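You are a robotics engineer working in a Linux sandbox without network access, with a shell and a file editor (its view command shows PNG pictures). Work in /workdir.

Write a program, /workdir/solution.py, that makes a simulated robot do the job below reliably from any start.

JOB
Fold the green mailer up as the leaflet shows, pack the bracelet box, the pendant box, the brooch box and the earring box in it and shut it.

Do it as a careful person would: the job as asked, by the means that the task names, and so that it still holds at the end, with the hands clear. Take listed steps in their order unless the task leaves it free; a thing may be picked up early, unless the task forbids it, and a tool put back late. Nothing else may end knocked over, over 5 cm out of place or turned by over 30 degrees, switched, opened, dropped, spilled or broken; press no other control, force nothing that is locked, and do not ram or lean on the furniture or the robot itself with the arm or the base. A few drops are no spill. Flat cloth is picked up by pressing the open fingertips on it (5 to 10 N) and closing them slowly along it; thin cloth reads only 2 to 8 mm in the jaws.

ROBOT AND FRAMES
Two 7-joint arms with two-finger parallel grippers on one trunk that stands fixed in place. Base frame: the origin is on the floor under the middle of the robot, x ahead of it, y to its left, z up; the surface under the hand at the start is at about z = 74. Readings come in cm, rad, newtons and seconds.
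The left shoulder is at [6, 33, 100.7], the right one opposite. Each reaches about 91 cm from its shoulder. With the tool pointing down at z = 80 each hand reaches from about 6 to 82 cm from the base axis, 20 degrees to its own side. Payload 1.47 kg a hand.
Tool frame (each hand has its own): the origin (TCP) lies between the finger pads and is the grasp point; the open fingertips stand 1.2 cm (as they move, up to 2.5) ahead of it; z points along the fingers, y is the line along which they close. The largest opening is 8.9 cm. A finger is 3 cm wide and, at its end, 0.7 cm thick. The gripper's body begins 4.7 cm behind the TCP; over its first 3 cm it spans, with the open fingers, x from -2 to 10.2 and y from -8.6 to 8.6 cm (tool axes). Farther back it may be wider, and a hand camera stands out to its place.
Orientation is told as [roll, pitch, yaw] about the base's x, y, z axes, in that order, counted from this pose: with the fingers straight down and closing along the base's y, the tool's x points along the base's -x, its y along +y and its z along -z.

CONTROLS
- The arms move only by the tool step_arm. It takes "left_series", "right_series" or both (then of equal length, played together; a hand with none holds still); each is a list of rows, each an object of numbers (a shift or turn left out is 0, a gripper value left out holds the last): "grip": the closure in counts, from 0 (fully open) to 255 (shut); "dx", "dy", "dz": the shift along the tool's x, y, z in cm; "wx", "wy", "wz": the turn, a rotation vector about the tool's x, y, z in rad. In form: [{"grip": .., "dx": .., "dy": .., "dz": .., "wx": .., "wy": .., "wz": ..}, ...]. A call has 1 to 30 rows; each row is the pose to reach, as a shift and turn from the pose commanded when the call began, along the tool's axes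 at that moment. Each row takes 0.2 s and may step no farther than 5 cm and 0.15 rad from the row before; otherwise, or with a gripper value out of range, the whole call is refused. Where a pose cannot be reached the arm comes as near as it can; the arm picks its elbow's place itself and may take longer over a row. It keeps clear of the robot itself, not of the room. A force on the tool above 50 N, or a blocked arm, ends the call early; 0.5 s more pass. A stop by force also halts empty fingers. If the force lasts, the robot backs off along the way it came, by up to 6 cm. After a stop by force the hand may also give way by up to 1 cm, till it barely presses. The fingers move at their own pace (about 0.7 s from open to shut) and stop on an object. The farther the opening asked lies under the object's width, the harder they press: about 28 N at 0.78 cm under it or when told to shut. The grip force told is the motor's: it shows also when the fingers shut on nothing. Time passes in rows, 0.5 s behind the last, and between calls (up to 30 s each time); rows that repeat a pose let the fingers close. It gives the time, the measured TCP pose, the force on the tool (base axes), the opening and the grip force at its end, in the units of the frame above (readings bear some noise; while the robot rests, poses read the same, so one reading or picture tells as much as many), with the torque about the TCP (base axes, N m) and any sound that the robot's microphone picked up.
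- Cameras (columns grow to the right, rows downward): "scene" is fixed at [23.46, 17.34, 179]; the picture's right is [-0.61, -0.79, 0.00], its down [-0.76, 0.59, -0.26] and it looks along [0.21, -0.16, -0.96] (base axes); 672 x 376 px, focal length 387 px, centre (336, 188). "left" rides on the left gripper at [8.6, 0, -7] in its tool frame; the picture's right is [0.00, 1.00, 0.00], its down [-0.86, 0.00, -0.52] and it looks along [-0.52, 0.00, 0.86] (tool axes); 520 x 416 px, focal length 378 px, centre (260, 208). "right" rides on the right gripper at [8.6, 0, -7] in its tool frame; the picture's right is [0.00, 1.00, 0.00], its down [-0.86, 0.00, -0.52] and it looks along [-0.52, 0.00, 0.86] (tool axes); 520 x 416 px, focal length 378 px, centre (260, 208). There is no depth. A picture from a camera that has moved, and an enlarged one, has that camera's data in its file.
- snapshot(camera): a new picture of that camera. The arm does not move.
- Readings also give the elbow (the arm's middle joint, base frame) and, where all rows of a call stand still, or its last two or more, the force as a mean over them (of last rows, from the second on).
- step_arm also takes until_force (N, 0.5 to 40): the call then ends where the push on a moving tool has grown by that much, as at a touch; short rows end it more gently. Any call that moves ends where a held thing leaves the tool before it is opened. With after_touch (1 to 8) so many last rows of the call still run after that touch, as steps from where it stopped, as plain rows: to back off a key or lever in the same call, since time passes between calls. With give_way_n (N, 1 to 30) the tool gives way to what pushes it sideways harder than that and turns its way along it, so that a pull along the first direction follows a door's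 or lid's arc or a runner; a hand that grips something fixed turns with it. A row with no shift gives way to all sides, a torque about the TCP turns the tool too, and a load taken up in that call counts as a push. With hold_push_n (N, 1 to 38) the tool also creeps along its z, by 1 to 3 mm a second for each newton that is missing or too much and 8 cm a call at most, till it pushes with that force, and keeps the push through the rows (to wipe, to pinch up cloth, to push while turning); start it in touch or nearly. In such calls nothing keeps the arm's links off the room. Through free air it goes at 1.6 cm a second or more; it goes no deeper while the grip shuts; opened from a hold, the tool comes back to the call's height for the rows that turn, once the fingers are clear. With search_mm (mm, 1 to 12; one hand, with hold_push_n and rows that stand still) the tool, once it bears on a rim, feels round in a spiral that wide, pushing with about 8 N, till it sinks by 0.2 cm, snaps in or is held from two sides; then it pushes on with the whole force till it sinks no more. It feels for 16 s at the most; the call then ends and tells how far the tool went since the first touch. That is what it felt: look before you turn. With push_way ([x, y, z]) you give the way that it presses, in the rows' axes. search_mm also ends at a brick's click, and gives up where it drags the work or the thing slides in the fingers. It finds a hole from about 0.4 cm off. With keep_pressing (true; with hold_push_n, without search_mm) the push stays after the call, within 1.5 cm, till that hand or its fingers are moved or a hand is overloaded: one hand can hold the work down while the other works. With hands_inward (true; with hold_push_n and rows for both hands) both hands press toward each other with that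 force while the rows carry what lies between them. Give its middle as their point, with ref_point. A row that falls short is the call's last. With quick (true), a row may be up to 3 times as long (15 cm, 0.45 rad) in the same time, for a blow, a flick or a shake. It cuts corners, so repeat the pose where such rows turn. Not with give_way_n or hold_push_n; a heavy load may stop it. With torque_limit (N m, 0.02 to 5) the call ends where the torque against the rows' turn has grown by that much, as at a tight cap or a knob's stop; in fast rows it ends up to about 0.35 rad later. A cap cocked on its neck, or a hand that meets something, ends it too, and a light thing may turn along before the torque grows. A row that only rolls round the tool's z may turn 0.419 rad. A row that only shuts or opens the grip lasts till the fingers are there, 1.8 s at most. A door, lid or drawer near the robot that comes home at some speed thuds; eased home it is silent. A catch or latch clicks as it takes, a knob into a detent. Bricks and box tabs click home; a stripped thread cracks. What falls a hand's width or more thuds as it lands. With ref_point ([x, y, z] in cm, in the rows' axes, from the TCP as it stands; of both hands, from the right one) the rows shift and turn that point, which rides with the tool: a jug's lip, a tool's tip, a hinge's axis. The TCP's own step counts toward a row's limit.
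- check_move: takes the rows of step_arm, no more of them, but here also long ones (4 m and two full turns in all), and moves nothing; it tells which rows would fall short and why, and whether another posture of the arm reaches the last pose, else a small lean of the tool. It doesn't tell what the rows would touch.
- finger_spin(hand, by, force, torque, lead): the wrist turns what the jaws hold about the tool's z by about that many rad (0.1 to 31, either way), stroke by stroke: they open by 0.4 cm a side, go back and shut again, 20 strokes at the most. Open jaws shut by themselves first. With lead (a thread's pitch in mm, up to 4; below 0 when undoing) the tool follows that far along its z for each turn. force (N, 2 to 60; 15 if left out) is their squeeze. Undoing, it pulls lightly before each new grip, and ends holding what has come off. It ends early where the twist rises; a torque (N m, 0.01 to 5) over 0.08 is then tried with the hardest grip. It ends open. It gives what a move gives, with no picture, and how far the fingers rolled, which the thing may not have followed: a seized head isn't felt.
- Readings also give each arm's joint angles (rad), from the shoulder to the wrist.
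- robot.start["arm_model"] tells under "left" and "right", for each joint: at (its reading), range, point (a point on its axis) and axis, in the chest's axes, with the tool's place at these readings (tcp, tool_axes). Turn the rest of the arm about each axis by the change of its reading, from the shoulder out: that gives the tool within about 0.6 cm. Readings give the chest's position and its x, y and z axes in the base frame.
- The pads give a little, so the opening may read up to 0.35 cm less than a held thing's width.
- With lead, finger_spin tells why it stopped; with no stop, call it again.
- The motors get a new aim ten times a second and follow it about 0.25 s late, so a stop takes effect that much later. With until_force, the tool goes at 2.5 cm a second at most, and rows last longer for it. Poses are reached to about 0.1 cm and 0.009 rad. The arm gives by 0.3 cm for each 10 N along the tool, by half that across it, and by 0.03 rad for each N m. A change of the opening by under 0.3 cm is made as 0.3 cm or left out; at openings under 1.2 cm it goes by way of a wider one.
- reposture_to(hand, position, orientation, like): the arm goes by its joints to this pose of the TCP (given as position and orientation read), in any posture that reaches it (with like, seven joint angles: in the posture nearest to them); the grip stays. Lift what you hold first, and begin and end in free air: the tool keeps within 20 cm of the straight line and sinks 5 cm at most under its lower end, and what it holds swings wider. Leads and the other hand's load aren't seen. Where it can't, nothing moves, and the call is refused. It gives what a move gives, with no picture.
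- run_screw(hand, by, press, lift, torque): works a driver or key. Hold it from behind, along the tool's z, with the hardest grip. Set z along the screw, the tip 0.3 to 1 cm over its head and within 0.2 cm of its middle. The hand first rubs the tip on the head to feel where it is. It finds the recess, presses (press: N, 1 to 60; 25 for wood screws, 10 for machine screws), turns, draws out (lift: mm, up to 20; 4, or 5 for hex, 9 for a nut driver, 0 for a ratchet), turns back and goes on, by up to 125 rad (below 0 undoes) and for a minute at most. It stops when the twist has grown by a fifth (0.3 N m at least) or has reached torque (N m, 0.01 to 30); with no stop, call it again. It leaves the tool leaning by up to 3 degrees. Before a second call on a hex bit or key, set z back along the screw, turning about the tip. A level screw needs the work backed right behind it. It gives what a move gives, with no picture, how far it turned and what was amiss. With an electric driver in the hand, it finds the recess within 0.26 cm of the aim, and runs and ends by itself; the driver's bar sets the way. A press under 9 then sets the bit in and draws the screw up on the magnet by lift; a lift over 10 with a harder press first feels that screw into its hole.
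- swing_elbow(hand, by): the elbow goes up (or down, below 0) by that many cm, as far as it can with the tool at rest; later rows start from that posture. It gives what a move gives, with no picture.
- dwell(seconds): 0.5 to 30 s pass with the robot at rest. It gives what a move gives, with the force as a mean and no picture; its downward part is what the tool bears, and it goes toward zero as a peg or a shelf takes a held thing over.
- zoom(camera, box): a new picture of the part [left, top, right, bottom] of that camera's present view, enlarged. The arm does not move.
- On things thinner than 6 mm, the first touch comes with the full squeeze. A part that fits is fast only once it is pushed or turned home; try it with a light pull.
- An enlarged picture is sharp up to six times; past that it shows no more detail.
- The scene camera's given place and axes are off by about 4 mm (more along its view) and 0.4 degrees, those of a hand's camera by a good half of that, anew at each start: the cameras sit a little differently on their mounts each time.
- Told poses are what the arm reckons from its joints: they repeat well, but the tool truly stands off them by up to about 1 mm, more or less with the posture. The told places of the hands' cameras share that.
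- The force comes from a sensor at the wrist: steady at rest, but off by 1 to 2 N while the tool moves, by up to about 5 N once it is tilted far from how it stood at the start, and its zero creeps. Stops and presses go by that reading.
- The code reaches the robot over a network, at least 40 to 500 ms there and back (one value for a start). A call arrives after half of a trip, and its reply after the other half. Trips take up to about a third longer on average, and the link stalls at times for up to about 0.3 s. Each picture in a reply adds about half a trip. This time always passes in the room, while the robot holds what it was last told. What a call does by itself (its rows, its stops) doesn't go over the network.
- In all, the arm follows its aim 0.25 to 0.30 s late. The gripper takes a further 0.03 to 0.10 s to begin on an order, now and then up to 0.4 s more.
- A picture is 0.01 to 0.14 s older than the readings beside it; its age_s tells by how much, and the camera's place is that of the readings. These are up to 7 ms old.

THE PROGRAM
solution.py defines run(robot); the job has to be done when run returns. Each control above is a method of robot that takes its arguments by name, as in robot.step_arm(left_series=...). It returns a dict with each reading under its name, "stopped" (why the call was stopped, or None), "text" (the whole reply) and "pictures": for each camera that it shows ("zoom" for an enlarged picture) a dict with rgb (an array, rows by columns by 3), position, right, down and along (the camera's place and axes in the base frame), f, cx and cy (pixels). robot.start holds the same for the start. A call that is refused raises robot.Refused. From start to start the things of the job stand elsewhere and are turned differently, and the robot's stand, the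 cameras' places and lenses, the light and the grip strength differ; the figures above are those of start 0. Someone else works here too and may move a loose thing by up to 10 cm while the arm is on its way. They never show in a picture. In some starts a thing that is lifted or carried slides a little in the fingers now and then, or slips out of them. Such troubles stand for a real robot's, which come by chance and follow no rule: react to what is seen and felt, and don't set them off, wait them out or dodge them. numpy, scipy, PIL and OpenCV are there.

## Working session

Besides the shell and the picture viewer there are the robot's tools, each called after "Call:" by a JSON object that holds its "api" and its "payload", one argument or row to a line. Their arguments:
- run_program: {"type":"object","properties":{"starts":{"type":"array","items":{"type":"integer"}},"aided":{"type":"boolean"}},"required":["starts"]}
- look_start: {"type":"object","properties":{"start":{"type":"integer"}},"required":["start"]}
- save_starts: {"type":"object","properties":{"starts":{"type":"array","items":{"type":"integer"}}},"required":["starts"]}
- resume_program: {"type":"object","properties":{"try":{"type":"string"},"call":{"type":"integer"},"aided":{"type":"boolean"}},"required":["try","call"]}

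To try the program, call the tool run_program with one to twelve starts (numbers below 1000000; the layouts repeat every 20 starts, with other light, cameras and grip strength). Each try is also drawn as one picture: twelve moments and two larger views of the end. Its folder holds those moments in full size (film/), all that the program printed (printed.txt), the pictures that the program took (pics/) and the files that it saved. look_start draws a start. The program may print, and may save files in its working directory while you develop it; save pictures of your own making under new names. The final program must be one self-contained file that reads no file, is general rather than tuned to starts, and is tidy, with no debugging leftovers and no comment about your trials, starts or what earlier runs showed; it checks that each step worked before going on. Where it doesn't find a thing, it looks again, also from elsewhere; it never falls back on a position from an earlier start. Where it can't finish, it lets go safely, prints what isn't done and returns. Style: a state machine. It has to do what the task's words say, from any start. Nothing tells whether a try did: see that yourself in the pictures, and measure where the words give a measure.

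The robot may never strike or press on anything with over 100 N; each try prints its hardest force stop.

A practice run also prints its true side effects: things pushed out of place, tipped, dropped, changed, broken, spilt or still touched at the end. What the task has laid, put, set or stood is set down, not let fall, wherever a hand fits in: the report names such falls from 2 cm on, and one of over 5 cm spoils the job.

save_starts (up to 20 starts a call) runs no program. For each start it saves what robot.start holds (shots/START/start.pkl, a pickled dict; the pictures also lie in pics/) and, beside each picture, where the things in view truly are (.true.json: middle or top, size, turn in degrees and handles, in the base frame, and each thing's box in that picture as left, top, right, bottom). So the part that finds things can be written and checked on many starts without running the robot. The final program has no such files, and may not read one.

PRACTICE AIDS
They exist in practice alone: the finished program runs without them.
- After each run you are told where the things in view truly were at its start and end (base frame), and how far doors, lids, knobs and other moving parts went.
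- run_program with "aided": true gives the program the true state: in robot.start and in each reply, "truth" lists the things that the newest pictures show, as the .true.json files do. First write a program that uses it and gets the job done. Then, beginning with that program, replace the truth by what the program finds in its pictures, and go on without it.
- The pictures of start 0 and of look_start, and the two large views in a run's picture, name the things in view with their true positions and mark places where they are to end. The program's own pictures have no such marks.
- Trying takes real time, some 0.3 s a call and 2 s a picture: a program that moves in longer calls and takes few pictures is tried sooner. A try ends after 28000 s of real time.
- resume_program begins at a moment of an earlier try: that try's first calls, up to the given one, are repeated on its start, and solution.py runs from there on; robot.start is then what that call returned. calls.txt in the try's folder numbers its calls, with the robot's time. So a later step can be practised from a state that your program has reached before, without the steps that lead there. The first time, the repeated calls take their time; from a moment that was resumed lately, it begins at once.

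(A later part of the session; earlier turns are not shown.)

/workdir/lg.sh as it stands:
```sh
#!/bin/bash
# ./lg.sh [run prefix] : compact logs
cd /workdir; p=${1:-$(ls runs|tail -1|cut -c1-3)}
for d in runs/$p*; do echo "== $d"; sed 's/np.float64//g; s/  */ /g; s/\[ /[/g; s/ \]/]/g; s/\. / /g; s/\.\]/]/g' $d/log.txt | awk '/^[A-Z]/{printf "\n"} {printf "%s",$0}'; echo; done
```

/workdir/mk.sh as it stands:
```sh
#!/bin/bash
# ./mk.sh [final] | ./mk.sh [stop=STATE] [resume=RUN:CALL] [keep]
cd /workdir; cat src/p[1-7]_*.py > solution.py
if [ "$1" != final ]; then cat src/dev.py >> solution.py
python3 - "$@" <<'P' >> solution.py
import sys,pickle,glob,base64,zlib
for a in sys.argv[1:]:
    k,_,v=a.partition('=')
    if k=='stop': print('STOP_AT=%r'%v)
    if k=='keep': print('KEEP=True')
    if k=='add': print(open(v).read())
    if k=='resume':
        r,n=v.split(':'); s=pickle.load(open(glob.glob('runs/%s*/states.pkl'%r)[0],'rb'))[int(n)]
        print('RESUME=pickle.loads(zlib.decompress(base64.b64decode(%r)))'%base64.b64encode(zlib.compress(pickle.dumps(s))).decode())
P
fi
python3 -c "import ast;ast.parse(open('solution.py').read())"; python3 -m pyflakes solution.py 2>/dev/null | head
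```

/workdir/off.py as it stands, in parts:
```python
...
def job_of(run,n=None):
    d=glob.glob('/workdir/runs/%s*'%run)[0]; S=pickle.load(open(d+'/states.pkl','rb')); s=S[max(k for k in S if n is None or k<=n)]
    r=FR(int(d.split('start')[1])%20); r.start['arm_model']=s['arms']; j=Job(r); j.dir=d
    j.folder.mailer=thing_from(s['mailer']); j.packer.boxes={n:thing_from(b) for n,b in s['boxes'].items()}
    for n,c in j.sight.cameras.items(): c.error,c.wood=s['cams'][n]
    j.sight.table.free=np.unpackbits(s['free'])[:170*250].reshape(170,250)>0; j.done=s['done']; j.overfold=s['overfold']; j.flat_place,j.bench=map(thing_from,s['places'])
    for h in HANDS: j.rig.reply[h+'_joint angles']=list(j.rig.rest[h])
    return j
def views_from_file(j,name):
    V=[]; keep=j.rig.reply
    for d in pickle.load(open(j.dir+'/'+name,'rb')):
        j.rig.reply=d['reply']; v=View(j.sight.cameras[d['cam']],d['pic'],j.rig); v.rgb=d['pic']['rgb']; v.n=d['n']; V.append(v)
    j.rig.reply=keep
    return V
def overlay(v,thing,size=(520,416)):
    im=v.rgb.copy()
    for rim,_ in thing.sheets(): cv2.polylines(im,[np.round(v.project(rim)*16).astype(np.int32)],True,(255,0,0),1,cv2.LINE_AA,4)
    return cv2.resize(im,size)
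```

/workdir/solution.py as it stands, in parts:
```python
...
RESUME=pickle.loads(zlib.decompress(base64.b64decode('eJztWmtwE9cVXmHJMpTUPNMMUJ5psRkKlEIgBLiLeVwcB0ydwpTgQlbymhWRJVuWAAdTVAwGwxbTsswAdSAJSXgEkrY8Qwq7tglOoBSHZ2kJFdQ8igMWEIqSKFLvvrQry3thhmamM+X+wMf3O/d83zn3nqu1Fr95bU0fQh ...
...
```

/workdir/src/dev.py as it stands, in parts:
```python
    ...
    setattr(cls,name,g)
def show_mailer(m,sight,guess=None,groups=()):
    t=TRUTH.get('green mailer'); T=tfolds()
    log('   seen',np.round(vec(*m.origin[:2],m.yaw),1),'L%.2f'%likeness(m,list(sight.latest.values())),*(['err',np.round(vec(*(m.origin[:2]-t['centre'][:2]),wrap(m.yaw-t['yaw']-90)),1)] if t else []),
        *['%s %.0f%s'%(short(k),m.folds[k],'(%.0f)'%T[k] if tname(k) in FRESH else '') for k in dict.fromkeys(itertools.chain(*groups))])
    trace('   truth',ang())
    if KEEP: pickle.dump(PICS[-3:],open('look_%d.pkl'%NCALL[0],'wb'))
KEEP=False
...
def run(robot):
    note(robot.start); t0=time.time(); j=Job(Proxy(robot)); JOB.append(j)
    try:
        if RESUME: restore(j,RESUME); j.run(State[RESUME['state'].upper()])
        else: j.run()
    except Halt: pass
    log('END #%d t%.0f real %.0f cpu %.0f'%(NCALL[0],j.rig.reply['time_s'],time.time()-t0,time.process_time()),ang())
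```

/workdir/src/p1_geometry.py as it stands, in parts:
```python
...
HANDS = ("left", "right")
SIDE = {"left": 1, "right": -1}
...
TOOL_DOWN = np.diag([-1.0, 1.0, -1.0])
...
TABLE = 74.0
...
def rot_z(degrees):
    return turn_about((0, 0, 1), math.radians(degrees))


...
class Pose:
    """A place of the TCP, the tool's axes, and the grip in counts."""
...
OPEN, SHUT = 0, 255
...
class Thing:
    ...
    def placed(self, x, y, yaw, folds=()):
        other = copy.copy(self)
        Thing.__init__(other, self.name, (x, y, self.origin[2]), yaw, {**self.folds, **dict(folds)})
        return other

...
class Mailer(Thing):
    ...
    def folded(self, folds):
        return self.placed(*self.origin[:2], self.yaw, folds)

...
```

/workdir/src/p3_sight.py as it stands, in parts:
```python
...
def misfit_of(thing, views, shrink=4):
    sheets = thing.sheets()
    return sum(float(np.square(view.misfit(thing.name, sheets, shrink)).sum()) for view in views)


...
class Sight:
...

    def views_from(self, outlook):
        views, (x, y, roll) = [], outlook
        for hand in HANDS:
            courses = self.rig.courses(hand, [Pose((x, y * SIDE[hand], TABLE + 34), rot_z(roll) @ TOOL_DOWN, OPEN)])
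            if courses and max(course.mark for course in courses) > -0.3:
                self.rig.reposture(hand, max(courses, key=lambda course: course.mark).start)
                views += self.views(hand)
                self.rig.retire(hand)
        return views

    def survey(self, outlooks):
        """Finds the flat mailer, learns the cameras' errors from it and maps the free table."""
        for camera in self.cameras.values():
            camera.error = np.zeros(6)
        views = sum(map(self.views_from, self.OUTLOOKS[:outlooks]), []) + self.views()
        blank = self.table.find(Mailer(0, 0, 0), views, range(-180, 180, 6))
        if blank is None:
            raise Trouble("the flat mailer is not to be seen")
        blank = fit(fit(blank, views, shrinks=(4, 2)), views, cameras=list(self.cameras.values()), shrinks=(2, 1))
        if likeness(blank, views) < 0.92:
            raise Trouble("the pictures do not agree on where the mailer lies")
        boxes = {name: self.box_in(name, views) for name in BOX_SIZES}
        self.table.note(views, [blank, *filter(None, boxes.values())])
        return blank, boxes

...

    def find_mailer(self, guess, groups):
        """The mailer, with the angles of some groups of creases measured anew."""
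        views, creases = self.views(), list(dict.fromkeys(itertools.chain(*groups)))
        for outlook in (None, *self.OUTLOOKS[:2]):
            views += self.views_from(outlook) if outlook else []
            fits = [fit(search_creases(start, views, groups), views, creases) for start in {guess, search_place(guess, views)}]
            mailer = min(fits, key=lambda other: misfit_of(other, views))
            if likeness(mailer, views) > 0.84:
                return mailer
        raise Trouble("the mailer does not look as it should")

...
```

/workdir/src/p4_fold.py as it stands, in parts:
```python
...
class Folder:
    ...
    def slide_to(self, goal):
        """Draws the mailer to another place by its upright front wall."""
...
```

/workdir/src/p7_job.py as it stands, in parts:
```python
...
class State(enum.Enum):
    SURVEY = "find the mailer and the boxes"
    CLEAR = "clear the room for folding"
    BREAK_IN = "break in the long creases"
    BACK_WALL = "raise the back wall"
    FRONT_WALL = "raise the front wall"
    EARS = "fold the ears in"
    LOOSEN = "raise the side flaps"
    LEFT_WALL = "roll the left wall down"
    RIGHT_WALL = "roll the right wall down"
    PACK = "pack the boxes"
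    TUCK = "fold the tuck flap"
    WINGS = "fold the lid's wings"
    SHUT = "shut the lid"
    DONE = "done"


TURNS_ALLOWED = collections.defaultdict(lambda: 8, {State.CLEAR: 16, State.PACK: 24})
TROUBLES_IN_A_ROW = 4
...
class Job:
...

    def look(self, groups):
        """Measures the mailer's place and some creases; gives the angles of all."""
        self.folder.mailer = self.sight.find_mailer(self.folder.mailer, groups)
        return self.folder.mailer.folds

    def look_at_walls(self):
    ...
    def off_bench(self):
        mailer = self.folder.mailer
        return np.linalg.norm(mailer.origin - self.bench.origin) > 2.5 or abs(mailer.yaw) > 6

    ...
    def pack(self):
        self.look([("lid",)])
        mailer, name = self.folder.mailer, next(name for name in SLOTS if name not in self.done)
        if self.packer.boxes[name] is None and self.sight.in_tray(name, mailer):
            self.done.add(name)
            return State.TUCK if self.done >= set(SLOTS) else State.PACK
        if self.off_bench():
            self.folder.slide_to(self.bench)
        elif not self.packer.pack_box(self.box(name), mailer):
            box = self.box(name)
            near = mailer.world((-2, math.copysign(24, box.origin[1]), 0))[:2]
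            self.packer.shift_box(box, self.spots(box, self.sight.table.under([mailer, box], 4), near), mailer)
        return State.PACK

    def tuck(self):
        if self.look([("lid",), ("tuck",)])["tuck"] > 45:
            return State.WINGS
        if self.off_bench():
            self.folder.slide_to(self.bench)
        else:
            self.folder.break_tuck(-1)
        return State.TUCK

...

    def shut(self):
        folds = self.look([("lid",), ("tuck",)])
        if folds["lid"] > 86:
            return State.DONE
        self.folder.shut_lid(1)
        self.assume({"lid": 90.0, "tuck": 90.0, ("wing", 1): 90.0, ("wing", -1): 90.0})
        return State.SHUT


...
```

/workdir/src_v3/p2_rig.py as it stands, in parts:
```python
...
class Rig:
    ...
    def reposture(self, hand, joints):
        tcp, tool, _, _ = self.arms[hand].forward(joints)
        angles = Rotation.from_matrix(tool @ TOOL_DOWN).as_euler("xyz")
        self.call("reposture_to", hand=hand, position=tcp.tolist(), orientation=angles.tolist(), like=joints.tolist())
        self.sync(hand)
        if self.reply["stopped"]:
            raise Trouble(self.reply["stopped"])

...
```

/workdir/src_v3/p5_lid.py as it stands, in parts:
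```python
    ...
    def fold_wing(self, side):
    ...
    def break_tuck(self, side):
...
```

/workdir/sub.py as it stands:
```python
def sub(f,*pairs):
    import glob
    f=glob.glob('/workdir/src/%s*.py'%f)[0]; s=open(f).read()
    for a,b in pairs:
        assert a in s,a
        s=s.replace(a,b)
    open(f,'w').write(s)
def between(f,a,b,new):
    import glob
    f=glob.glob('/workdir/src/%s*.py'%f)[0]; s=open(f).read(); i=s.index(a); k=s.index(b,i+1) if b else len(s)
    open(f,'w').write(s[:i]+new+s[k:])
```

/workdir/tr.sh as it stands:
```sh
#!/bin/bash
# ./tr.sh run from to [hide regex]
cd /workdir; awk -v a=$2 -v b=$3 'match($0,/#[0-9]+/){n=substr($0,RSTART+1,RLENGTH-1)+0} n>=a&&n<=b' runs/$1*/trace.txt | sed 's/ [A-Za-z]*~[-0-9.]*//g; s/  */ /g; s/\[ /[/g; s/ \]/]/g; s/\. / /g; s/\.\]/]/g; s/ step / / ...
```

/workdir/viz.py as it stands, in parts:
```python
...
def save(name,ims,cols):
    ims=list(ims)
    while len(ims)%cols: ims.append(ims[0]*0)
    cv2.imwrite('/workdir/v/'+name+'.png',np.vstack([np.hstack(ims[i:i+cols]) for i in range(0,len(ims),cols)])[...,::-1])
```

```bash
cd /workdir; ./lg.sh; ./tr.sh 064 326 425 'L[a-z]*|R[a-z]*' | grep -v MOVED | cut -c1-130
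```

```text
== runs/064_start13

PACK #326 t604 seen [44.2 -0.1 -0.2] L0.92 err [0.1 -0.1 -0.2] li 2 in True
PACK #329 t604 seen [44.1 -0.1 -0.2] L0.92 err [0 -0.1 -0.2] li 2 put earring box True [40 32] [-2.56 3.56 1.1] 0
PACK #346 t640 seen [44.2 -0 -0.2] L0.92 err [0.1 0.1 -0.2] li 2(0) in True
PACK #349 t640 seen [44.2 -0 -0.2] L0.92 err [0.1 0.1 -0.2] li 2(0) put brooch box True [51 -38] [-2.08 -3.07 1.1] 0
PACK #367 t676 seen [44.2 -0 -0.2] L0.92 err [0.1 -0 -0.2] li 2(0) in True
PACK #370 t676 seen [44.2 -0 -0.2] L0.92 err [0.1 -0 -0.2] li 2(0) put bracelet box True [55 34] [-1.22 0.14 2.8] -1
PACK #387 t710 seen [44.2 -0 -0.2] L0.92 err [0.1 -0 -0.2] li 2(1) in True
TUCK #390 t710 seen [44.2 -0.1 -0.2] L0.92 err [0.1 -0.1 -0.2] li 2(1) tu 0(1)
TUCK #411 t756 seen [44.2 -0 -0.5] L0.91 err [0.2 -0 -0.5] li -2(-2) tu 11(59) !! Trouble('the fingers read 0.00 cm on the tuck flap') #425
TUCK #432 t793 seen [44.1 0.1 -0.7] L0.90 err [0.1 -0 -0.7] li 1(2) tu 13(59) !! Trouble('the fingers read 0.00 cm on the tuck flap') #446
TUCK #453 t829 seen [43.9 0.2 -1.4] L0.90 err [0.1 0.1 -0.4] li 1(1) tu 12(59) !! Trouble('the fingers read 0.00 cm on the tuck flap') #467
TUCK #474 t866 seen [43.9 0.3 -1.6] L0.91 err [0.1 -0 -0.6] li 1(1) tu 10(59) !! Trouble('the fingers read 0.00 cm on the tuck flap') #488
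END #495 t902 real 371 cpu 13 fr=90.6 ba=90.0 tu=58.7 Lfe=89.5 Lbe=89.5 Lo=89.5 Lt=85.4 Li=93.9 Rfe~89.5 Rbe~89.5 Ro=89.5 Rt=88.1 Ri~91.2
PACK #326 t604
 seen [44.2 -0.1 -0.2] L0.92 err [0.1 -0.1 -0.2] li 2
 truth fr=90.6
 in True
PACK #329 t604
 seen [44.1 -0.1 -0.2] L0.92 err [0 -0.1 -0.2] li 2
 truth fr=90.6
 marks 0.8
 #330 repo l 0 [-4.14 31.78 25.8] F [-0.3 1 -0.4] w8.90 | [-0.05 0.07 0.1] 0 fr=90.6
 #331 l 6 [-4.23 31.86 14.72] F [-0.6 1.1 -0.6] w8.90 | [-0.05 0.07 0.1] 0 fr=90.6 ba=90.6
 #332 l 2 [-4.19 31.88 9.63] F [-0.1 1.1 -0.2] w8.90 | [-0.05 0.07 0.1] 0 fr=90.6 ba=90.6
 box earring box 1 [40 31.8 87.5] err [-0.1 0.1 -0.5]
 #334 l 4 [-4.2 31.96 3.43] F [-0.5 1 -0.3] w6.46 | [-0.05 0.07 0.1] 0 fr=90.4 ba=90.6
 #335 l 5 [-4.23 31.96 0.96] F [-0.4 1 -0.4] w6.46 until=7 | [-0.05 0.07 0.1] 0 fr=90.4 ba=90.6
 #336 l 1 [-4.25 31.97 0.58] F [-0.6 1 0] w4.22 | [-0.05 0.07 0.1] 0 fr=90.4 ba=90.6
 #337 l 20 [-2.04 24.06 8.98] F [-0.3 0.9 -0.6] w4.22 | [-0.05 0.07 0.1] 0 fr=90.4 ba=90.6
 inhand 0.25851621279405196 0.9773139252306037
 slide [-0 0 0]
 #341 l 9 [-2.41 3.53 8.92] F [-0.3 1 -0.6] w4.22 | [-0.05 0.07 0.1] 0 fr=90.4 ba=90.7
 #342 l 18 [-2.32 3.5 0.86] F [-0.3 0.8 0.5] w4.22 until=6 | [-0.05 -0.03 0.1] 0 fr=90.4 ba=90.7
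 #343 l 1 [-2.37 3.59 0.95] F [-0.3 1 -0.1] w4.74 | [-0.05 -0.03 0.1] 0 fr=90.4 ba=90.7
 #344 l 5 [-2.36 3.58 7.92] F [-0.5 0.9 -0.4] w4.74 | [-0.05 -0.03 0.1] 0 fr=90.4 ba=90.7
 #345 l 6 [-2.35 3.62 25.82] F [-0.3 0.8 -0.5] w8.90 | [-0.05 -0.03 0.1] 0 fr=90.4
 #346 repo l 0 [-2.22 29.12 27.77] F [-0.2 0.9 -0.3] w8.90 | [-0.05 -0.03 0.1] 0 fr=90.6
 put earring box True [40 32] [-2.56 3.56 1.1] 0
PACK #346 t640
 seen [44.2 -0 -0.2] L0.92 err [0.1 0.1 -0.2] li 2(0)
 truth fr=90.6
 in True
PACK #349 t640
 seen [44.2 -0 -0.2] L0.92 err [0.1 0.1 -0.2] li 2(0)
 truth fr=90.6
 marks -3.7 0.8
 #350 repo r 0 [6.66 -37.53 25.88] F [-1.2 -0.3 -0.4] w8.90 | [-0.09 -0.06 0.1] 0 fr=90.6 ba=90.6
 #351 r 6 [6.65 -37.41 14.58] F [-1 -0.3 -0.3] w8.90 | [-0.09 -0.06 0.1] 0 fr=90.6 ba=90.6
 #352 r 2 [6.65 -37.37 9.56] F [-1.3 -0.1 0] w8.90 | [-0.09 -0.06 0.1] 0 fr=90.6 ba=90.6
 box brooch box 1 [50.8 -37.3 8.5] err [0 0.2 -0.5]
 #354 r 4 [6.81 -37.15 3.51] F [-1.5 -0.6 -0.6] w7.36 | [-0.09 -0.06 0.1] 0 fr=90.6 ba=90.6
 #355 r 5 [6.77 -37.2 1.03] F [-1.2 -0.6 -0.4] w7.36 until=7 | [-0.09 -0.06 0.1] 0 fr=90.6 ba=90.6
 #356 r 1 [6.77 -37.2 0.57] F [-1.2 -0.6 -0.1] w5.06 | [-0.09 -0.06 0.1] 0 fr=90.6 ba=90.6
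 #357 r 21 [-2 -24 9.05] F [-1.5 -0.3 -0.3] w5.06 | [-0.09 -0.06 0.1] 0 fr=90.4 ba=90.6
 #358 r 1 [-2.01 -23.97 9.04] F [-1 -0.2 -0.5] w5.06 | [-0.09 -0.06 0.1] 0 fr=90.4 ba=90.6
 inhand 0.12339545780261361 0.9374874850230603
 slide [-0 0 0]
 #362 r 9 [-2.22 -3.11 8.97] F [-1.4 -0.7 -0.7] w5.06 | [-0.09 -0.06 0.1] 0 fr=90.4 ba=90.7
 #363 r 18 [-2.27 -3.09 0.86] F [-1.3 -0.3 -0.2] w5.06 until=6 | [-0.09 0.04 0.1] 0 fr=90.4 ba=90.7
 #364 r 1 [-2.27 -3.09 0.95] F [-1.1 -0.5 -0.6] w5.60 | [-0.09 0.04 0.1] 0 fr=90.4 ba=90.7
 #365 r 5 [-2.21 -3.19 7.97] F [-0.9 -0.6 -0.7] w5.60 | [-0.09 0.04 0.1] 0 fr=90.4 ba=90.7
 #366 r 6 [-2.26 -3.25 25.77] F [-1.6 -0.8 -0.5] w8.90 | [-0.09 0.04 0.1] 0 fr=90.4
 #367 repo r 0 [-2.03 -28.98 27.83] F [-1.4 -0.6 -0.4] w8.90 | [-0.09 0.04 0.1] 0 fr=90.6
 put brooch box True [51 -38] [-2.08 -3.07 1.1] 0
PACK #367 t676
 seen [44.2 -0 -0.2] L0.92 err [0.1 -0 -0.2] li 2(0)
 truth fr=90.6
 in True
PACK #370 t676
 seen [44.2 -0 -0.2] L0.92 err [0.1 -0 -0.2] li 2(0)
 truth fr=90.6
 marks 1.2
 #371 repo l 0 [11.04 34.67 25.81] F [-0.3 0.8 -0.2] w8.90 | [-0.11 0.04 0.1] 0 fr=90.6 ba=90.6
 #372 l 6 [11.08 34.53 14.77] F [-0.2 0.8 -0.3] w8.90 | [-0.11 0.04 0.1] 0 fr=90.6 ba=90.6
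 #373 l 2 [11.07 34.54 9.73] F [-0.2 0.7 -0.4] w8.90 | [-0.11 0.04 0.1] 0 fr=90.6 ba=90.6
 box bracelet box 1 [55.3 34.4 40.5] err [0 0 -0.5]
 #375 l 4 [11.03 34.46 3.36] F [-0.3 0.7 -0.4] w6.08 | [-0.11 0.04 0.1] 0 fr=90.6 ba=90.6
 #376 l 5 [11.04 34.51 0.92] F [-0.3 0.9 -0.4] w6.08 until=7 | [-0.11 0.04 0.1] 0 fr=90.6 ba=90.6
 #377 l 1 [10.99 34.45 0.59] F [-0.2 0.9 -0.5] w3.81 | [-0.11 0.04 0.1] 0 fr=90.6 ba=90.6
 #378 l 18 [-1.6 24.03 9.12] F [-0 0.8 -1] w3.81 | [-0.11 0.04 0.1] 0 fr=90.4 ba=90.7
 inhand 0.06952708015643069 0.9241343099747705
 slide [-0 -0 0]
 #382 l 10 [-1.25 0.01 9.1] F [0.1 0.8 -1.1] w3.81 | [-0.11 0.04 0.1] 0 fr=90.4 ba=90.7
 #383 l 14 [-1.24 0.02 2.9] F [0.1 0.9 0.1] w3.81 until=6 | [-0.11 0.04 0.1] 0 fr=90.4 ba=90.7
 #384 l 1 [-1.26 0.02 2.94] F [-0 0.9 -0.7] w4.32 | [-0.11 0.04 0.1] 0 fr=90.4 ba=90.7
 #385 l 5 [-1.25 0.02 9.92] F [-0.2 0.8 -0.9] w4.32 | [-0.11 0.04 0.1] 0 fr=90.4 ba=90.7
 #386 l 5 [-1.51 0.03 25.81] F [0.2 0.8 -0.8] w8.90 | [-0.11 0.04 0.1] 0 fr=90.4 ba=90.7
 #387 repo l 0 [-2.33 29.14 27.77] F [-0.3 0.8 -0.2] w8.90 | [-0.11 0.04 0.1] 0 fr=90.6 ba=90.6
 put bracelet box True [55 34] [-1.22 0.14 2.8] -1
PACK #387 t710
 seen [44.2 -0 -0.2] L0.92 err [0.1 -0 -0.2] li 2(1)
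 truth fr=90.6
 in True
TUCK #390 t710
 seen [44.2 -0.1 -0.2] L0.92 err [0.1 -0.1 -0.2] li 2(1) tu 0(1)
 truth fr=90.6
 marks 1.2
 #391 repo l 0 [-3.01 9.56 25.86] F [0.4 0.8 -0.8] w8.90 | [-0.11 0.05 0.1] 0 fr=90.4 ba=90.6
 #392 l 8 [-3.71 9.49 7.98] F [0.2 0.8 -0.8] w2.88 | [-0.11 0.05 0.1] 0 fr=90.4 ba=90.7
 #395 l 5 [-2.68 9.49 3.14] F [0.3 0.9 -0.9] w1.79 | [-0.11 0.05 0.1] 0 fr=90.4 ba=90.7
 #396 l 1 [-2.68 9.49 3.15] F [0.2 1 -0.8] w0.96 | [-0.11 0.05 0.2] 0 fr=90.4 ba=90.7
 #397 l 1 [-2.66 9.48 3.15] F [-0.3 1.7 2] w0.96 | [-0.11 0.05 0.2] 0 fr=90.4 ba=90.7
 #398 repo r 0 [5.68 -6.3 26.41] F [-1.3 -1.2 0.2] w8.90 | [-0.11 0.05 0.2] 0 fr=90.4 ba=90.6
 #399 r 6 [5.58 -10.84 23.25] F [-1.6 -0.7 -0.2] w4.74 | [-0.11 0.05 0.1] 0 fr=90.4 ba=90.6
 #400 r 6 [5.6 -5.15 19.61] F [-1.4 -0.8 -0.1] w1.73 | [-0.11 0.05 0.2] 0 fr=90.4 ba=90.6
 #401 r 1 [5.58 -5.19 19.63] F [-1.7 -1 0.1] w0.29 | [-0.11 0.05 0.2] 0 fr=90.4 ba=90.6
 #402 r 17 [5.81 -5.18 16.16] F [-3.5 1.6 0.2] w0.32 | [-0.01 0.05 0.2] 0 fr=90.4 ba=86.6 li=-8.8 tu=115.7
 #403 r 9 [4.98 -5.21 18.45] F [-1.5 0.4 -0.1] w0.29 | [-0.11 -0.05 0.2] 0 fr=90.4 ba=87.7 li=-4.6 tu=61.7
 #404 r 1 [5.01 -5.18 18.48] F [-1.4 -0.7 -0.1] w2.69 | [-0.11 0.05 0.2] 0 fr=90.4 ba=88.9 tu=58.7
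 #405 r 3 [1.21 -15.09 21.12] F [-0.7 -0.3 0] w2.69 | [-0.11 0.05 0.2] 0 fr=90.4 ba=89.0
 #406 r 3 [0.75 -16.28 26.78] F [-1.1 -0.4 0.1] w8.83 | [-0.11 0.05 0.2] 0 fr=90.4 ba=89.1 tu=58.7
 #407 repo r 0 [-2.05 -28.87 27.82] F [-1.1 -0.6 -0.2] w8.83 | [-0.11 0.05 0.2] 0 fr=90.4 ba=89.1 tu=58.7
 #408 l 1 [-2.71 9.51 3.01] F [0.3 0.9 -1.1] w2.62 | [-0.21 0.05 0.1] 0 fr=90.4 ba=89.2 tu=58.6
 #409 l 4 [-4.05 9.52 7.89] F [-0.1 0.9 -1.3] w2.62 | [-0.21 0.05 0.1] 0 fr=90.4 ba=89.2 tu=58.6
 #410 l 6 [-4.35 9.48 25.89] F [0.3 0.7 -1] w8.90 | [-0.21 0.05 0.1] 0 fr=90.4 ba=89.4 tu=58.6
 #411 repo l 0 [-2.35 29.12 27.81] F [-0.1 0.3 -0.5] w8.90 | [-0.21 0.05 0.1] 0 fr=90.6 li=-1.7 tu=58.6
TUCK #411 t756
 seen [44.2 -0 -0.5] L0.91 err [0.2 -0 -0.5] li -2(-2) tu 11(59)
 truth fr=90.6 li=-1.7 tu=58.6
 marks 1.2
 #415 repo l 0 [-2.99 9.54 25.86] F [0.3 0.7 -0.9] w8.90 | [-0.17 0.01 0.1] 0 fr=90.4 ba=89.4 tu=58.6
 #416 l 8 [-3.72 9.53 7.96] F [0.4 0.8 -1.1] w2.88 | [-0.17 0.01 0.1] 0 fr=90.4 ba=89.2 tu=58.6
 #419 l 5 [-2.73 9.56 3.18] F [0.5 0.5 -1.2] w1.79 | [-0.17 0.01 0.1] 0 fr=90.4 ba=89.2 tu=58.6
 #420 l 1 [-2.72 9.56 3.19] F [0.4 0.6 -1.1] w0.96 | [-0.17 0.11 0.2] 0 fr=90.4 ba=89.2 tu=58.6
 #421 l 1 [-2.71 9.54 3.19] F [-2.2 2.1 5.8] w0.96 | [-0.17 0.11 0.2] 0 fr=90.4 ba=89.2 tu=58.6
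 #422 repo r 0 [5.68 -6.28 26.47] F [-1.2 -0.9 0.1] w8.83 | [-0.17 0.01 0.2] 0 fr=90.4 ba=89.3 tu=58.6
 #423 r 6 [5.58 -10.85 23.13] F [-1.2 -0.9 -0.1] w4.67 | [-0.17 0.01 0.2] 0 fr=90.4 ba=89.3 tu=58.6
 #424 r 6 [5.57 -5.17 19.57] F [-1.2 -0.5 -0.2] w1.79 | [-0.17 0.01 0.2] 0 fr=90.4 ba=89.4 tu=58.7
 #425 r 1 [5.55 -5.22 19.6] F [-1.3 -0.7 0] w0.00 | [-0.17 0.01 0.2] 0 fr=90.4 ba=89.4 tu=58.7
 !! Trouble('the fingers read 0.00 cm on the tuck flap') #425
```

```bash
cd /workdir; cat > t17.py <<'E'
exec(open('/workdir/off.py').read())
j=job_of('064',411); V=views_from_file(j,'look_414.pkl'); m=j.folder.mailer.folded({'tuck':59,'lid':-1.7,'back':89})
for t in (0,11,30,45,59,75): print(t,[round(misfit_of(m.folded({'tuck':t}),[v]),1) for v in V])
save('a',[overlay(v,m) for v in V]+[cv2.resize(v.rgb,(520,416)) for v in V],3)
E
python3 t17.py
```

```text
0 [44.4, 43.3, 115.7]
11 [40.8, 39.7, 104.2]
30 [39.4, 38.7, 104.2]
45 [39.5, 38.8, 104.2]
59 [39.4, 38.7, 104.1]
75 [41.5, 40.6, 104.1]
```

View /workdir/v/a.png

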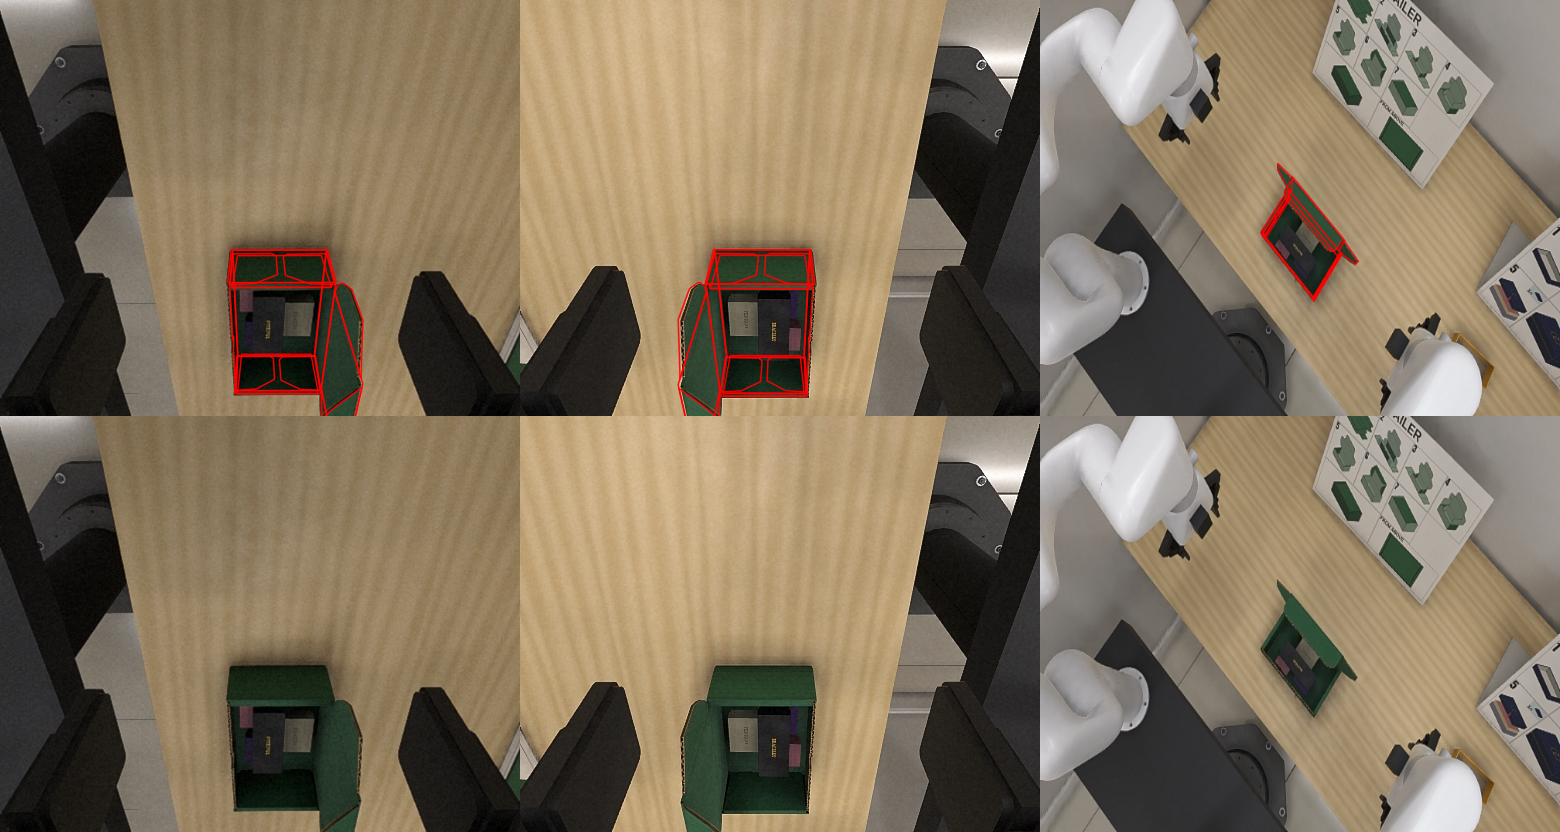

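```bash
cd /workdir; cat > ed.py <<'E'
exec(open('sub.py').read())
between('p3','    def views_from(self, outlook):','    def survey(','''    def views_from(self, outlook, hands=HANDS):
        views, (x, y, roll) = [], outlook
        for hand in hands:
            courses = self.rig.courses(hand, [Pose((x, y * SIDE[hand], TABLE + 34), rot_z(roll) @ TOOL_DOWN, OPEN)])
            if courses and max(course.mark for course in courses) > -0.3:
                self.rig.reposture(hand, max(courses, key=lambda course: course.mark).start)
                views += self.views(hand)
                self.rig.reposture(hand, self.rig.rest[hand])
        return views

''')
sub('p3',('''    def find_mailer(self, guess, groups):
        """The mailer, with the angles of some groups of creases measured anew."""
        views, creases = self.views(), list(dict.fromkeys(itertools.chain(*groups)))
''','''    def find_mailer(self, guess, groups, from_above=False):
        """The mailer, with the angles of some groups of creases measured anew."""
        views = self.views_from((guess.origin[0] - 3, -guess.origin[1], 0), ["right"]) if from_above else []
        views, creases = views + self.views(), list(dict.fromkeys(itertools.chain(*groups)))
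'''))
sub('p7',('''    def look(self, groups):
        """Measures the mailer's place and some creases; gives the angles of all."""
        self.folder.mailer = self.sight.find_mailer(self.folder.mailer, groups)
        return self.folder.mailer.folds
''','''    def look(self, groups, from_above=False):
        """Measures the mailer's place and some creases; gives the angles of all."""
        self.folder.mailer = self.sight.find_mailer(self.folder.mailer, groups, from_above)
        return self.folder.mailer.folds

    def look_at_lid(self):
        return self.look([("lid",), ("tuck",), (("wing", 1),), (("wing", -1),)], from_above=True)
'''))
between('p7','    def tuck(self):','    def shut(self):','''    def lid_flaps(self):
        folds = self.look_at_lid()
        side = next((side for side in (-1, 1) if folds["wing", side] < 80), None)
        if self.off_bench():
            self.folder.slide_to(self.bench)
        elif folds["tuck"] < 40:
            self.folder.break_tuck(-1)
        elif side:
            self.folder.fold_wing(side)
        else:
            return State.SHUT
        return State.LID_FLAPS

''')
sub('p7',('''    TUCK = "fold the tuck flap"
    WINGS = "fold the lid's wings"
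''','''    LID_FLAPS = "fold the tuck flap and the wings"
'''),("return State.TUCK if","return State.LID_FLAPS if"),("State.PACK: 24}","State.PACK: 24, State.LID_FLAPS: 10}"))
sub('dev',("def show_mailer(m,sight,guess=None,groups=()):","def show_mailer(m,sight,guess=None,groups=(),above=0):"),("PICS[-3:]","PICS[-4 if above else -3:]"),
("State[RESUME['state'].upper()]","State[RESUME['state'].upper().replace('TUCK','LID_FLAPS')]"))
E
python3 ed.py; ./mk.sh resume=064:411 keep
```

```text
(no output)
```

Call:
{"api": "resume_program", "payload": {
  "try": "runs/064_start13",
  "call": 411,
  "aided": true
}}

```text
start 13: the program ran to its end; ended at 1299 s after 259 calls; force stops 0; side effects: mailer on the floor; picture: runs/065_start13/film.png
truly, at the start (base frame, cm): green mailer middle [43.3, -3.0, 74.1], turned -85.0 degrees; bracelet box middle [55.6, 29.5, 74.8], turned 41.0 degrees; green mailer inside top [43.7, -3.0, 74.3], turned -85.0 degrees; pendant box middle [77.2, -25.9, 74.8], turned 49.0 degrees; brooch box middle [50.8, -37.5, 74.8], turned -171.0 degrees; earring box middle [34.5, 28.8, 74.8], turned -2.0 degrees; green mailer left inner wall middle [41.5, 16.2, 74.1], turned to 0.0 degrees (shut 90.0, open 0.0); green mailer left wall top middle [41.8, 13.0, 74.1], turned to 0.0 degrees (shut 90.0, open 0.0); green mailer right wall top middle [44.8, -19.0, 74.1], turned to 0.0 degrees (shut 90.0, open 0.0); green mailer right outer wall middle [44.5, -15.7, 74.1], turned to -0.0 degrees (shut 90.0, open 0.0); green mailer right inner wall middle [45.1, -22.2, 74.1], turned to 0.0 degrees (shut 90.0, open 0.0); green mailer left back ear middle [50.6, 9.7, 74.1], turned to 0.0 degrees (shut 90.0, open 0.0); green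 mailer right front ear middle [36.0, -15.7, 74.1], turned to -0.0 degrees (shut 90.0, open 0.0); green mailer left outer wall middle [42.1, 9.7, 74.1], turned to -0.0 degrees (shut 90.0, open 0.0); green mailer right back ear middle [52.9, -14.1, 74.1], turned to 0.0 degrees (shut 90.0, open 0.0); green mailer left lid wing middle [59.3, 9.4, 74.1], turned to 0.0 degrees (shut 90.0, open 0.0)
truly, at the end (base frame, cm): gold box neck middle [58.0, -50.0, 75.7], turned -84.0 degrees
truly, parts that move: green mailer left inner wall turns from 90 (shut) to 0 (open) degrees: 0 at the start, 0 to 95.7 on the way, 93.7 at the end; green mailer left wall top turns from 90 (shut) to 0 (open) degrees: 0 at the start, 0 to 85.9 on the way, 85.6 at the end; green mailer right wall top turns from 90 (shut) to 0 (open) degrees: 0 at the start, 0 to 88.5 on the way, 88.1 at the end; green mailer right outer wall turns from 90 (shut) to 0 (open) degrees: -0 at the start, -0 to 90.4 on the way, 89.6 at the end; green mailer right inner wall turns from 90 (shut) to 0 (open) degrees: 0 at the start, 0 to 92.8 on the way, 91.7 at the end; green mailer left back ear turns from 90 (shut) to 0 (open) degrees: 0 at the start, 0 to 89.9 on the way, 89.5 at the end; green mailer right front ear turns from 90 (shut) to 0 (open) degrees: -0 at the start, -0 to 90 on the way, 89.5 at the end; green mailer left outer wall turns from 90 (shut) to 0 (open) degrees: -0 at the start, -0 to 90.4 on the way, 89.5 at the end
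Trying to fold the tuck flap and the wings: the fingers read 0.00 cm on the tuck flap.
Trying to fold the tuck flap and the wings: the fingers read 0.00 cm on the tuck flap.
Trying to fold the tuck flap and the wings: the fingers read 0.00 cm on the tuck flap.
Trying to fold the tuck flap and the wings: the fingers read 0.00 cm on the tuck flap.
Trying to fold the tuck flap and the wings: the fingers read 0.00 cm on the tuck flap.
Trying to shut the lid: the fingers read 3.71 cm on the side wall.
Trying to shut the lid: the fingers read 3.81 cm on the side wall.
Trying to shut the lid: the mailer does not look as it should.
Trying to shut the lid: the mailer does not look as it should.
Not done: shut the lid.
```

```bash
cd /workdir; ./lg.sh
```

```text
== runs/065_start13

LID_FLAPS #411 t756 seen [44.2 -0.1 -0] L0.91 err [0.2 -0.1 -0] li -2(-1) tu 36(59) Lw -1(-1) Rw 1(1) !! Trouble('the fingers read 0.00 cm on the tuck flap') #428
LID_FLAPS #435 t806 seen [44.2 -0.2 0.1] L0.90 err [0.1 -0.1 0.1] li 1(2) tu 36(59) Lw -1(-1) Rw 1(1) !! Trouble('the fingers read 0.00 cm on the tuck flap') #452
LID_FLAPS #459 t854 seen [44.1 -0.2 0.1] L0.90 err [0.1 -0 0.1] li 1(1) tu 36(59) Lw -1(-1) Rw 1(1) !! Trouble('the fingers read 0.00 cm on the tuck flap') #476
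LID_FLAPS #483 t902 seen [44 -0.2 -0.1] L0.91 err [0.1 -0 -0.1] li 2(1) tu 49(59) Lw -1(-1) Rw 1(1)
LID_FLAPS #507 t956 seen [44 -0.2 -0.3] L0.90 err [0.2 -0 -0.3] li -2(-1) tu 36(58) Lw -1(-1) Rw 88(86) !! Trouble('the fingers read 0.00 cm on the tuck flap') #524
LID_FLAPS #531 t1004 seen [44 -0.2 -0.3] L0.90 err [0.2 -0 -0.3] li 1(2) tu 36(59) Lw -0(-1) Rw 88(86) !! Trouble('the fingers read 0.00 cm on the tuck flap') #548
LID_FLAPS #555 t1051 seen [43.9 -0.2 -0.3] L0.90 err [0.1 -0.1 -0.3] li 2(1) tu 59(59) Lw -1(-1) Rw 88(86)
LID_FLAPS #579 t1105 seen [43.8 -0.1 -0.2] L0.89 err [0.1 -0 -0.2] li -2(-1) tu 59(58) Lw 85(85) Rw 88(86)
SHUT #585 t1116 seen [43.8 -0.1 -0.2] L0.89 err [0.1 0 -0.2] li -2(-1) tu 59(58)
SHUT #615 t1172 seen [43.4 0.2 0.3] L0.91 err [-0 -0 -0.7] li 85(91) tu 96 !! Trouble('the fingers read 3.71 cm on the side wall') #624
SHUT #628 t1194 seen [35.7 -3 7.5] L0.93 err [-7.7 -3.2 6.5] li 82(82) tu 96 !! Trouble('the fingers read 3.81 cm on the side wall') #637 #639 heard: thud, thud, thud, thud
SHUT #640 t1217 !! Trouble('the mailer does not look as it should') #655
SHUT #655 t1256 !! Trouble('the mailer does not look as it should') #670
END #670 t1299 real 617 cpu 41 fr~89.3 ba~91.0 li=91.2 tu~88.3 Lfe~89.5 Lbe~89.5 Lw=89.0 Lo=89.5 Lt=85.6 Li=93.7 Rfe~89.5 Rbe~89.5 Rw=88.4 Ro=89.6 Rt=88.1 Ri=91.7
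```

```bash
cd /workdir; ./tr.sh 065 585 640 'L[a-vx-z][a-z]*|R[a-vx-z][a-z]*|fr' | grep -v MOVED | cut -c1-140; cat > t17.py <<'E'
exec(open('/workdir/off.py').read())
j=job_of('065',435); V=views_from_file(j,'look_441.pkl'); m=j.folder.mailer.folded({'tuck':59,'lid':1.7,'back':89})
for t in (0,11,30,36,45,59,75): print(t,[round(misfit_of(m.folded({'tuck':t}),[v]),1) for v in V])
ims=[overlay(V[0],m)]
j=job_of('065',585); V=views_from_file(j,'look_585.pkl'); ims+=[overlay(V[0],j.folder.mailer)]
j=job_of('065',615); V=views_from_file(j,'look_618.pkl'); m=j.folder.mailer.placed(43.4,0.2,1.0,{'lid':91,'back':90})
for t in (80,83,86,88,91,94): print(t,[round(misfit_of(m.folded({'lid':t}),[v],2),1) for v in V])
save('a',ims+[cv2.resize(v.rgb,(520,416)) for v in V[:1]]+[overlay(v,m) for v in V],3)
E
python3 t17.py
```

```text
SHUT #585 t1116
 seen [43.8 -0.1 -0.2] L0.89 err [0.1 0 -0.2] li -2(-1) tu 59(58)
 truth tu=58.5 Lw=85.2 Rw=86.2
 marks 1.2
 #586 repo r 0 [-3.01 -9.53 25.84] F [-1.6 -0.2 -0.3] w8.90 | [-0.09 -0 0.1] 0 ba=89.4 tu=58.5 Lw=85.2 Rw=86.2
 #587 r 8 [-3.83 -9.53 7.88] F [-1.1 0.1 -0.1] w2.88 | [-0.09 -0 0.1] 0 ba=89.2 tu=58.5 Rw=86.2
 #590 r 5 [-2.89 -9.5 3.16] F [-0.9 -0 -0.4] w1.79 | [-0.09 -0 0.1] 0 ba=89.2 tu=58.5 Rw=86.2
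 #591 r 1 [-2.89 -9.5 3.18] F [-0.8 -0 -0.4] w0.96 | [-0.09 -0 0.2] 0 ba=89.2 tu=58.5 Rw=86.2
 #592 r 1 [-2.87 -9.48 3.17] F [-1.5 -0.7 4.3] w0.96 | [-0.09 -0 0.2] 0 ba=89.2 tu=58.5 Rw=86.2
 #593 repo l 0 [5.6 4.48 25.86] F [-0.5 0.9 0.2] w8.90 | [-0.09 0.1 0.2] 0 ba=89.3 tu=58.5 Rw=86.2
 #594 l 5 [5.36 4.54 22.41] F [-0.6 0.5 0.4] w5.18 | [-0.09 0.1 0.2] 0 ba=89.3 tu=58.5 Rw=86.2
 #595 l 12 [4.4 4.44 14.47] F [-1.2 1.2 5] w2.56 | [-0.09 0.1 0.1] 0 ba=89.4 tu=133.5 Lw=85.2 Rw=86.2
 #596 r 1 [-2.87 -9.48 2.98] F [-1.2 -0.4 -0.2] w2.62 | [-0.09 0.1 0.1] 0 ba=89.4 li=1.6 tu=133.8 Lw=85.2 Rw=86.2
 #597 r 4 [-4.18 -9.47 7.89] F [-1.5 -0.1 0] w2.62 | [-0.09 0.1 0.1] 0 ba=89.4 li=1.8 tu=134.6 Lw=85.2 Rw=86.2
 #598 r 6 [-4.54 -9.49 25.9] F [-1.5 -0.2 0] w8.90 | [-0.09 0.1 0.1] 0 ba=89.4 li=1.8 tu=135.0 Lw=85.2 Rw=86.2
 #599 repo r 0 [-1.69 -28.96 27.76] F [-1.5 0.1 -0.4] w8.90 | [-0.09 0.1 0.1] 0 ba=89.5 li=1.7 tu=135.1 Lw=85.2 Rw=86.2
 #600 l 2 [3.78 4.49 14.35] F [-0.1 0.3 1.7] w2.56 | [-0.09 0.1 0.1] 0 ba=90.2 li=4.2 tu=134.5 Lw=85.2 Rw=86.2
 #601 l 2 [2.38 4.47 13.98] F [0.5 0.3 2.5] w2.56 | [-0.29 0.1 0.1] 0 ba=91.3 li=11.3 tu=135.0 Lw=85.2 Rw=86.2
 #602 l 2 [1.13 4.45 13.43] F [1.1 0.3 3.2] w2.56 | [-0.39 0.1 0.1] 0 ba=91.3 li=19.8 tu=135.7 Lw=85.2 Rw=86.2
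 #603 l 2 [-0.01 4.41 12.54] F [1.5 0.9 2.5] w2.59 | [-0.39 0.1 0.1] 0 ba=91.3 li=29.6 tu=136.4 Lw=85.2
 #604 l 2 [-1.09 4.43 11.43] F [1.1 0.6 2.3] w2.62 | [-0.29 0.1 0.1] 0 ba=91.3 li=40.3 tu=136.3 Lw=87.2
 #605 l 2 [-1.9 4.48 10.12] F [-0.9 1.7 2.6] w2.59 | [-0.29 0.2 0.1] 0 ba=91.3 li=51.7 tu=136.1 Lw=88.0
 #606 l 2 [-2.39 4.47 8.83] F [2.3 0.8 -0.5] w2.59 | [-0.09 0.2 0.2] 0 ba=91.3 li=62.0 tu=135.4 Lw=88.2
 #607 l 3 [-2.97 4.45 8.22] F [0.2 2 0.7] w2.62 | [-0.09 0.2 0.1] 0 ba=91.3 li=67.5 tu=128.8 Lw=88.4
 #608 l 4 [-4.02 4.51 8.61] F [0.3 2.1 2.2] w4.42 | [-0.09 0.3 0.1] 0 ba=91.3 li=66.2 tu=104.4 Lw=88.4
 #609 l 2 [-4.88 4.47 8.29] F [1.4 1.1 2.1] w5.63 | [-0.29 0.3 0.1] 1 ba=91.3 li=69.2 tu=103.6 Lw=88.4
 #610 l 2 [-5.24 4.44 7.14] F [1 0.1 0.9] w5.63 | [-0.39 0.3 0.1] 1 ba=91.3 li=78.5 tu=99.3 Lw=88.7
 #611 l 2 [-5.4 4.44 6.01] F [1 0.3 0.8] w5.63 | [-0.39 0.3 0.1] 1 ba=91.3 li=86.9 tu=92.6 Lw=88.9
 #612 l 8 [-5.16 4.44 5.33] F [1.7 3.1 9.8] w5.76 hold_=10 | [-0.39 0.3 0.1] 1 ba=91.3 li=91.2 tu=88.4 Lw=89.0
 #613 l 3 [-5.39 4.47 6.18] F [0.3 0.8 -1] w5.60 | [-0.39 0.3 0.1] 1 ba=91.3 li=91.1 tu=88.4 Lw=89.0
 #614 l 6 [-5.57 4.41 25.85] F [0.1 0.7 -0.8] w8.90 | [-0.39 0.3 0.1] 1 ba=91.1 li=91.1 tu=88.4 Lw=89.0
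 #615 repo l 0 [-1.95 29.09 27.73] F [-0 1 -0.3] w8.90 | [-0.39 0.3 0.1] 1 ba=91.1 li=91.1 Lw=89.0 Rw=89.0
SHUT #615 t1172
 seen [43.4 0.2 0.3] L0.91 err [-0 -0 -0.7] li 85(91) tu 96
 truth li=91.1 Lw=89.0 Rw=89.0
 marks 1.2
 #619 repo r 0 [-3.04 -9.53 25.78] F [-1.1 -0.3 -0.2] w8.90 | [0.01 0.04 0.1] 1 li=91.1 Lw=89.0 Rw=89.0
 #620 r 8 [-3.72 -9.5 8.03] F [-1.4 -0.1 -0.4] w2.88 | [0.01 0.04 0.1] 1 li=91.1 Lw=89.0 Rw=89.0
 #623 r 5 [-2.27 -8.99 4.4] F [-1.1 2 19.1] w3.71 | [0.01 0.04 0.1] 1 li=91.4 Lw=89.0 Rw=89.0
 #624 r 1 [-2.28 -8.99 4.4] F [-1.1 2 19] w3.71 | [0.01 0.04 0.1] 1 li=91.4 Lw=89.0 Rw=89.0
 !! Trouble('the fingers read 3.71 cm on the side wall') #624
 #625 r 5 [-4.56 -9.47 10.11] F [-1.3 -0.3 -1.7] w3.68 | [0.01 0.04 0.1] 1 li=91.2 Lw=89.0 Rw=89.0
 #626 r 5 [-4.55 -9.6 20.88] F [-1.2 -0.2 -0.2] w0.00 | [0.01 0.04 0.1] 1 li=81.6 Lw=88.7 Rw=88.2
 STOP #626 stopped in row 4 (right hand): the held thing left the tool; the commanded pose is now the
 #627 r 1 [-4.9 -9.47 25.9] F [-1.6 -0.4 -0.6] w8.90 | [0.01 0.04 0.1] 1 li=81.6 Lw=88.7 Rw=88.2
 #628 repo r 0 [-1.53 -29.23 27.77] F [-1.6 0 0.2] w8.90 | [0.01 0.04 0.1] 1 li=81.6 Lw=88.7 Rw=88.2
SHUT #628 t1194
 seen [35.7 -3 7.5] L0.93 err [-7.7 -3.2 6.5] li 82(82) tu 96
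 truth li=81.6 Lw=88.7 Rw=88.2
 marks 1.2
 #632 repo r 0 [-3.02 -9.54 25.79] F [-1.5 0.2 -0.1] w8.90 | [8 2.14 0.1] -6 li=81.6 Lw=88.7 Rw=88.2
 #633 r 8 [-3.77 -9.55 8.02] F [-2 0.1 0.8] w2.85 | [8 2.14 0.1] -6 li=81.6 Lw=88.7 Rw=88.2
 #636 r 5 [-2.24 -9.12 4.25] F [0.9 2 18.8] w3.81 | [8 2.14 0.1] -6 li=91.4 Lw=89.0 Rw=88.4
 #637 r 1 [-2.25 -9.12 4.23] F [0.8 2.1 18.5] w3.81 | [8 2.14 0.1] -6 li=91.4 Lw=89.0 Rw=88.4
 !! Trouble('the fingers read 3.81 cm on the side wall') #637
 #638 r 5 [-4.63 -9.57 10.07] F [-1.7 0.2 -1.2] w3.81 | [8 2.14 0.1] -6 li=91.2 Lw=89.0 Rw=88.4
 #639 r 5 [-4.94 -9.64 25.84] F [-1 0.1 -0.2] w8.90 | [8 2.14 0.1] -6 li=91.2 Lw=89.0 Rw=88.4
 #639 heard: thud, thud, thud, thud
 #640 repo r 0 [2.78 -26.68 27.79] F [-1.3 0.2 0.4] w8.90 | [8 2.14 0.1] -6 li=91.2 Lw=89.0 Rw=88.4
SHUT #640 t1217
0 [929.2, 44.2, 34.5, 108.0]
11 [753.6, 41.8, 31.9, 103.7]
30 [399.1, 41.7, 32.1, 103.6]
36 [375.4, 41.7, 32.1, 103.6]
45 [377.6, 41.7, 32.0, 103.4]
59 [377.2, 41.6, 32.0, 103.3]
75 [377.2, 53.0, 41.7, 103.2]
80 [104.7, 34.9, 531.6]
83 [73.0, 12.2, 523.5]
86 [68.5, 13.8, 519.8]
88 [68.6, 13.7, 519.7]
91 [69.0, 13.7, 519.7]
94 [69.2, 13.6, 519.8]
```

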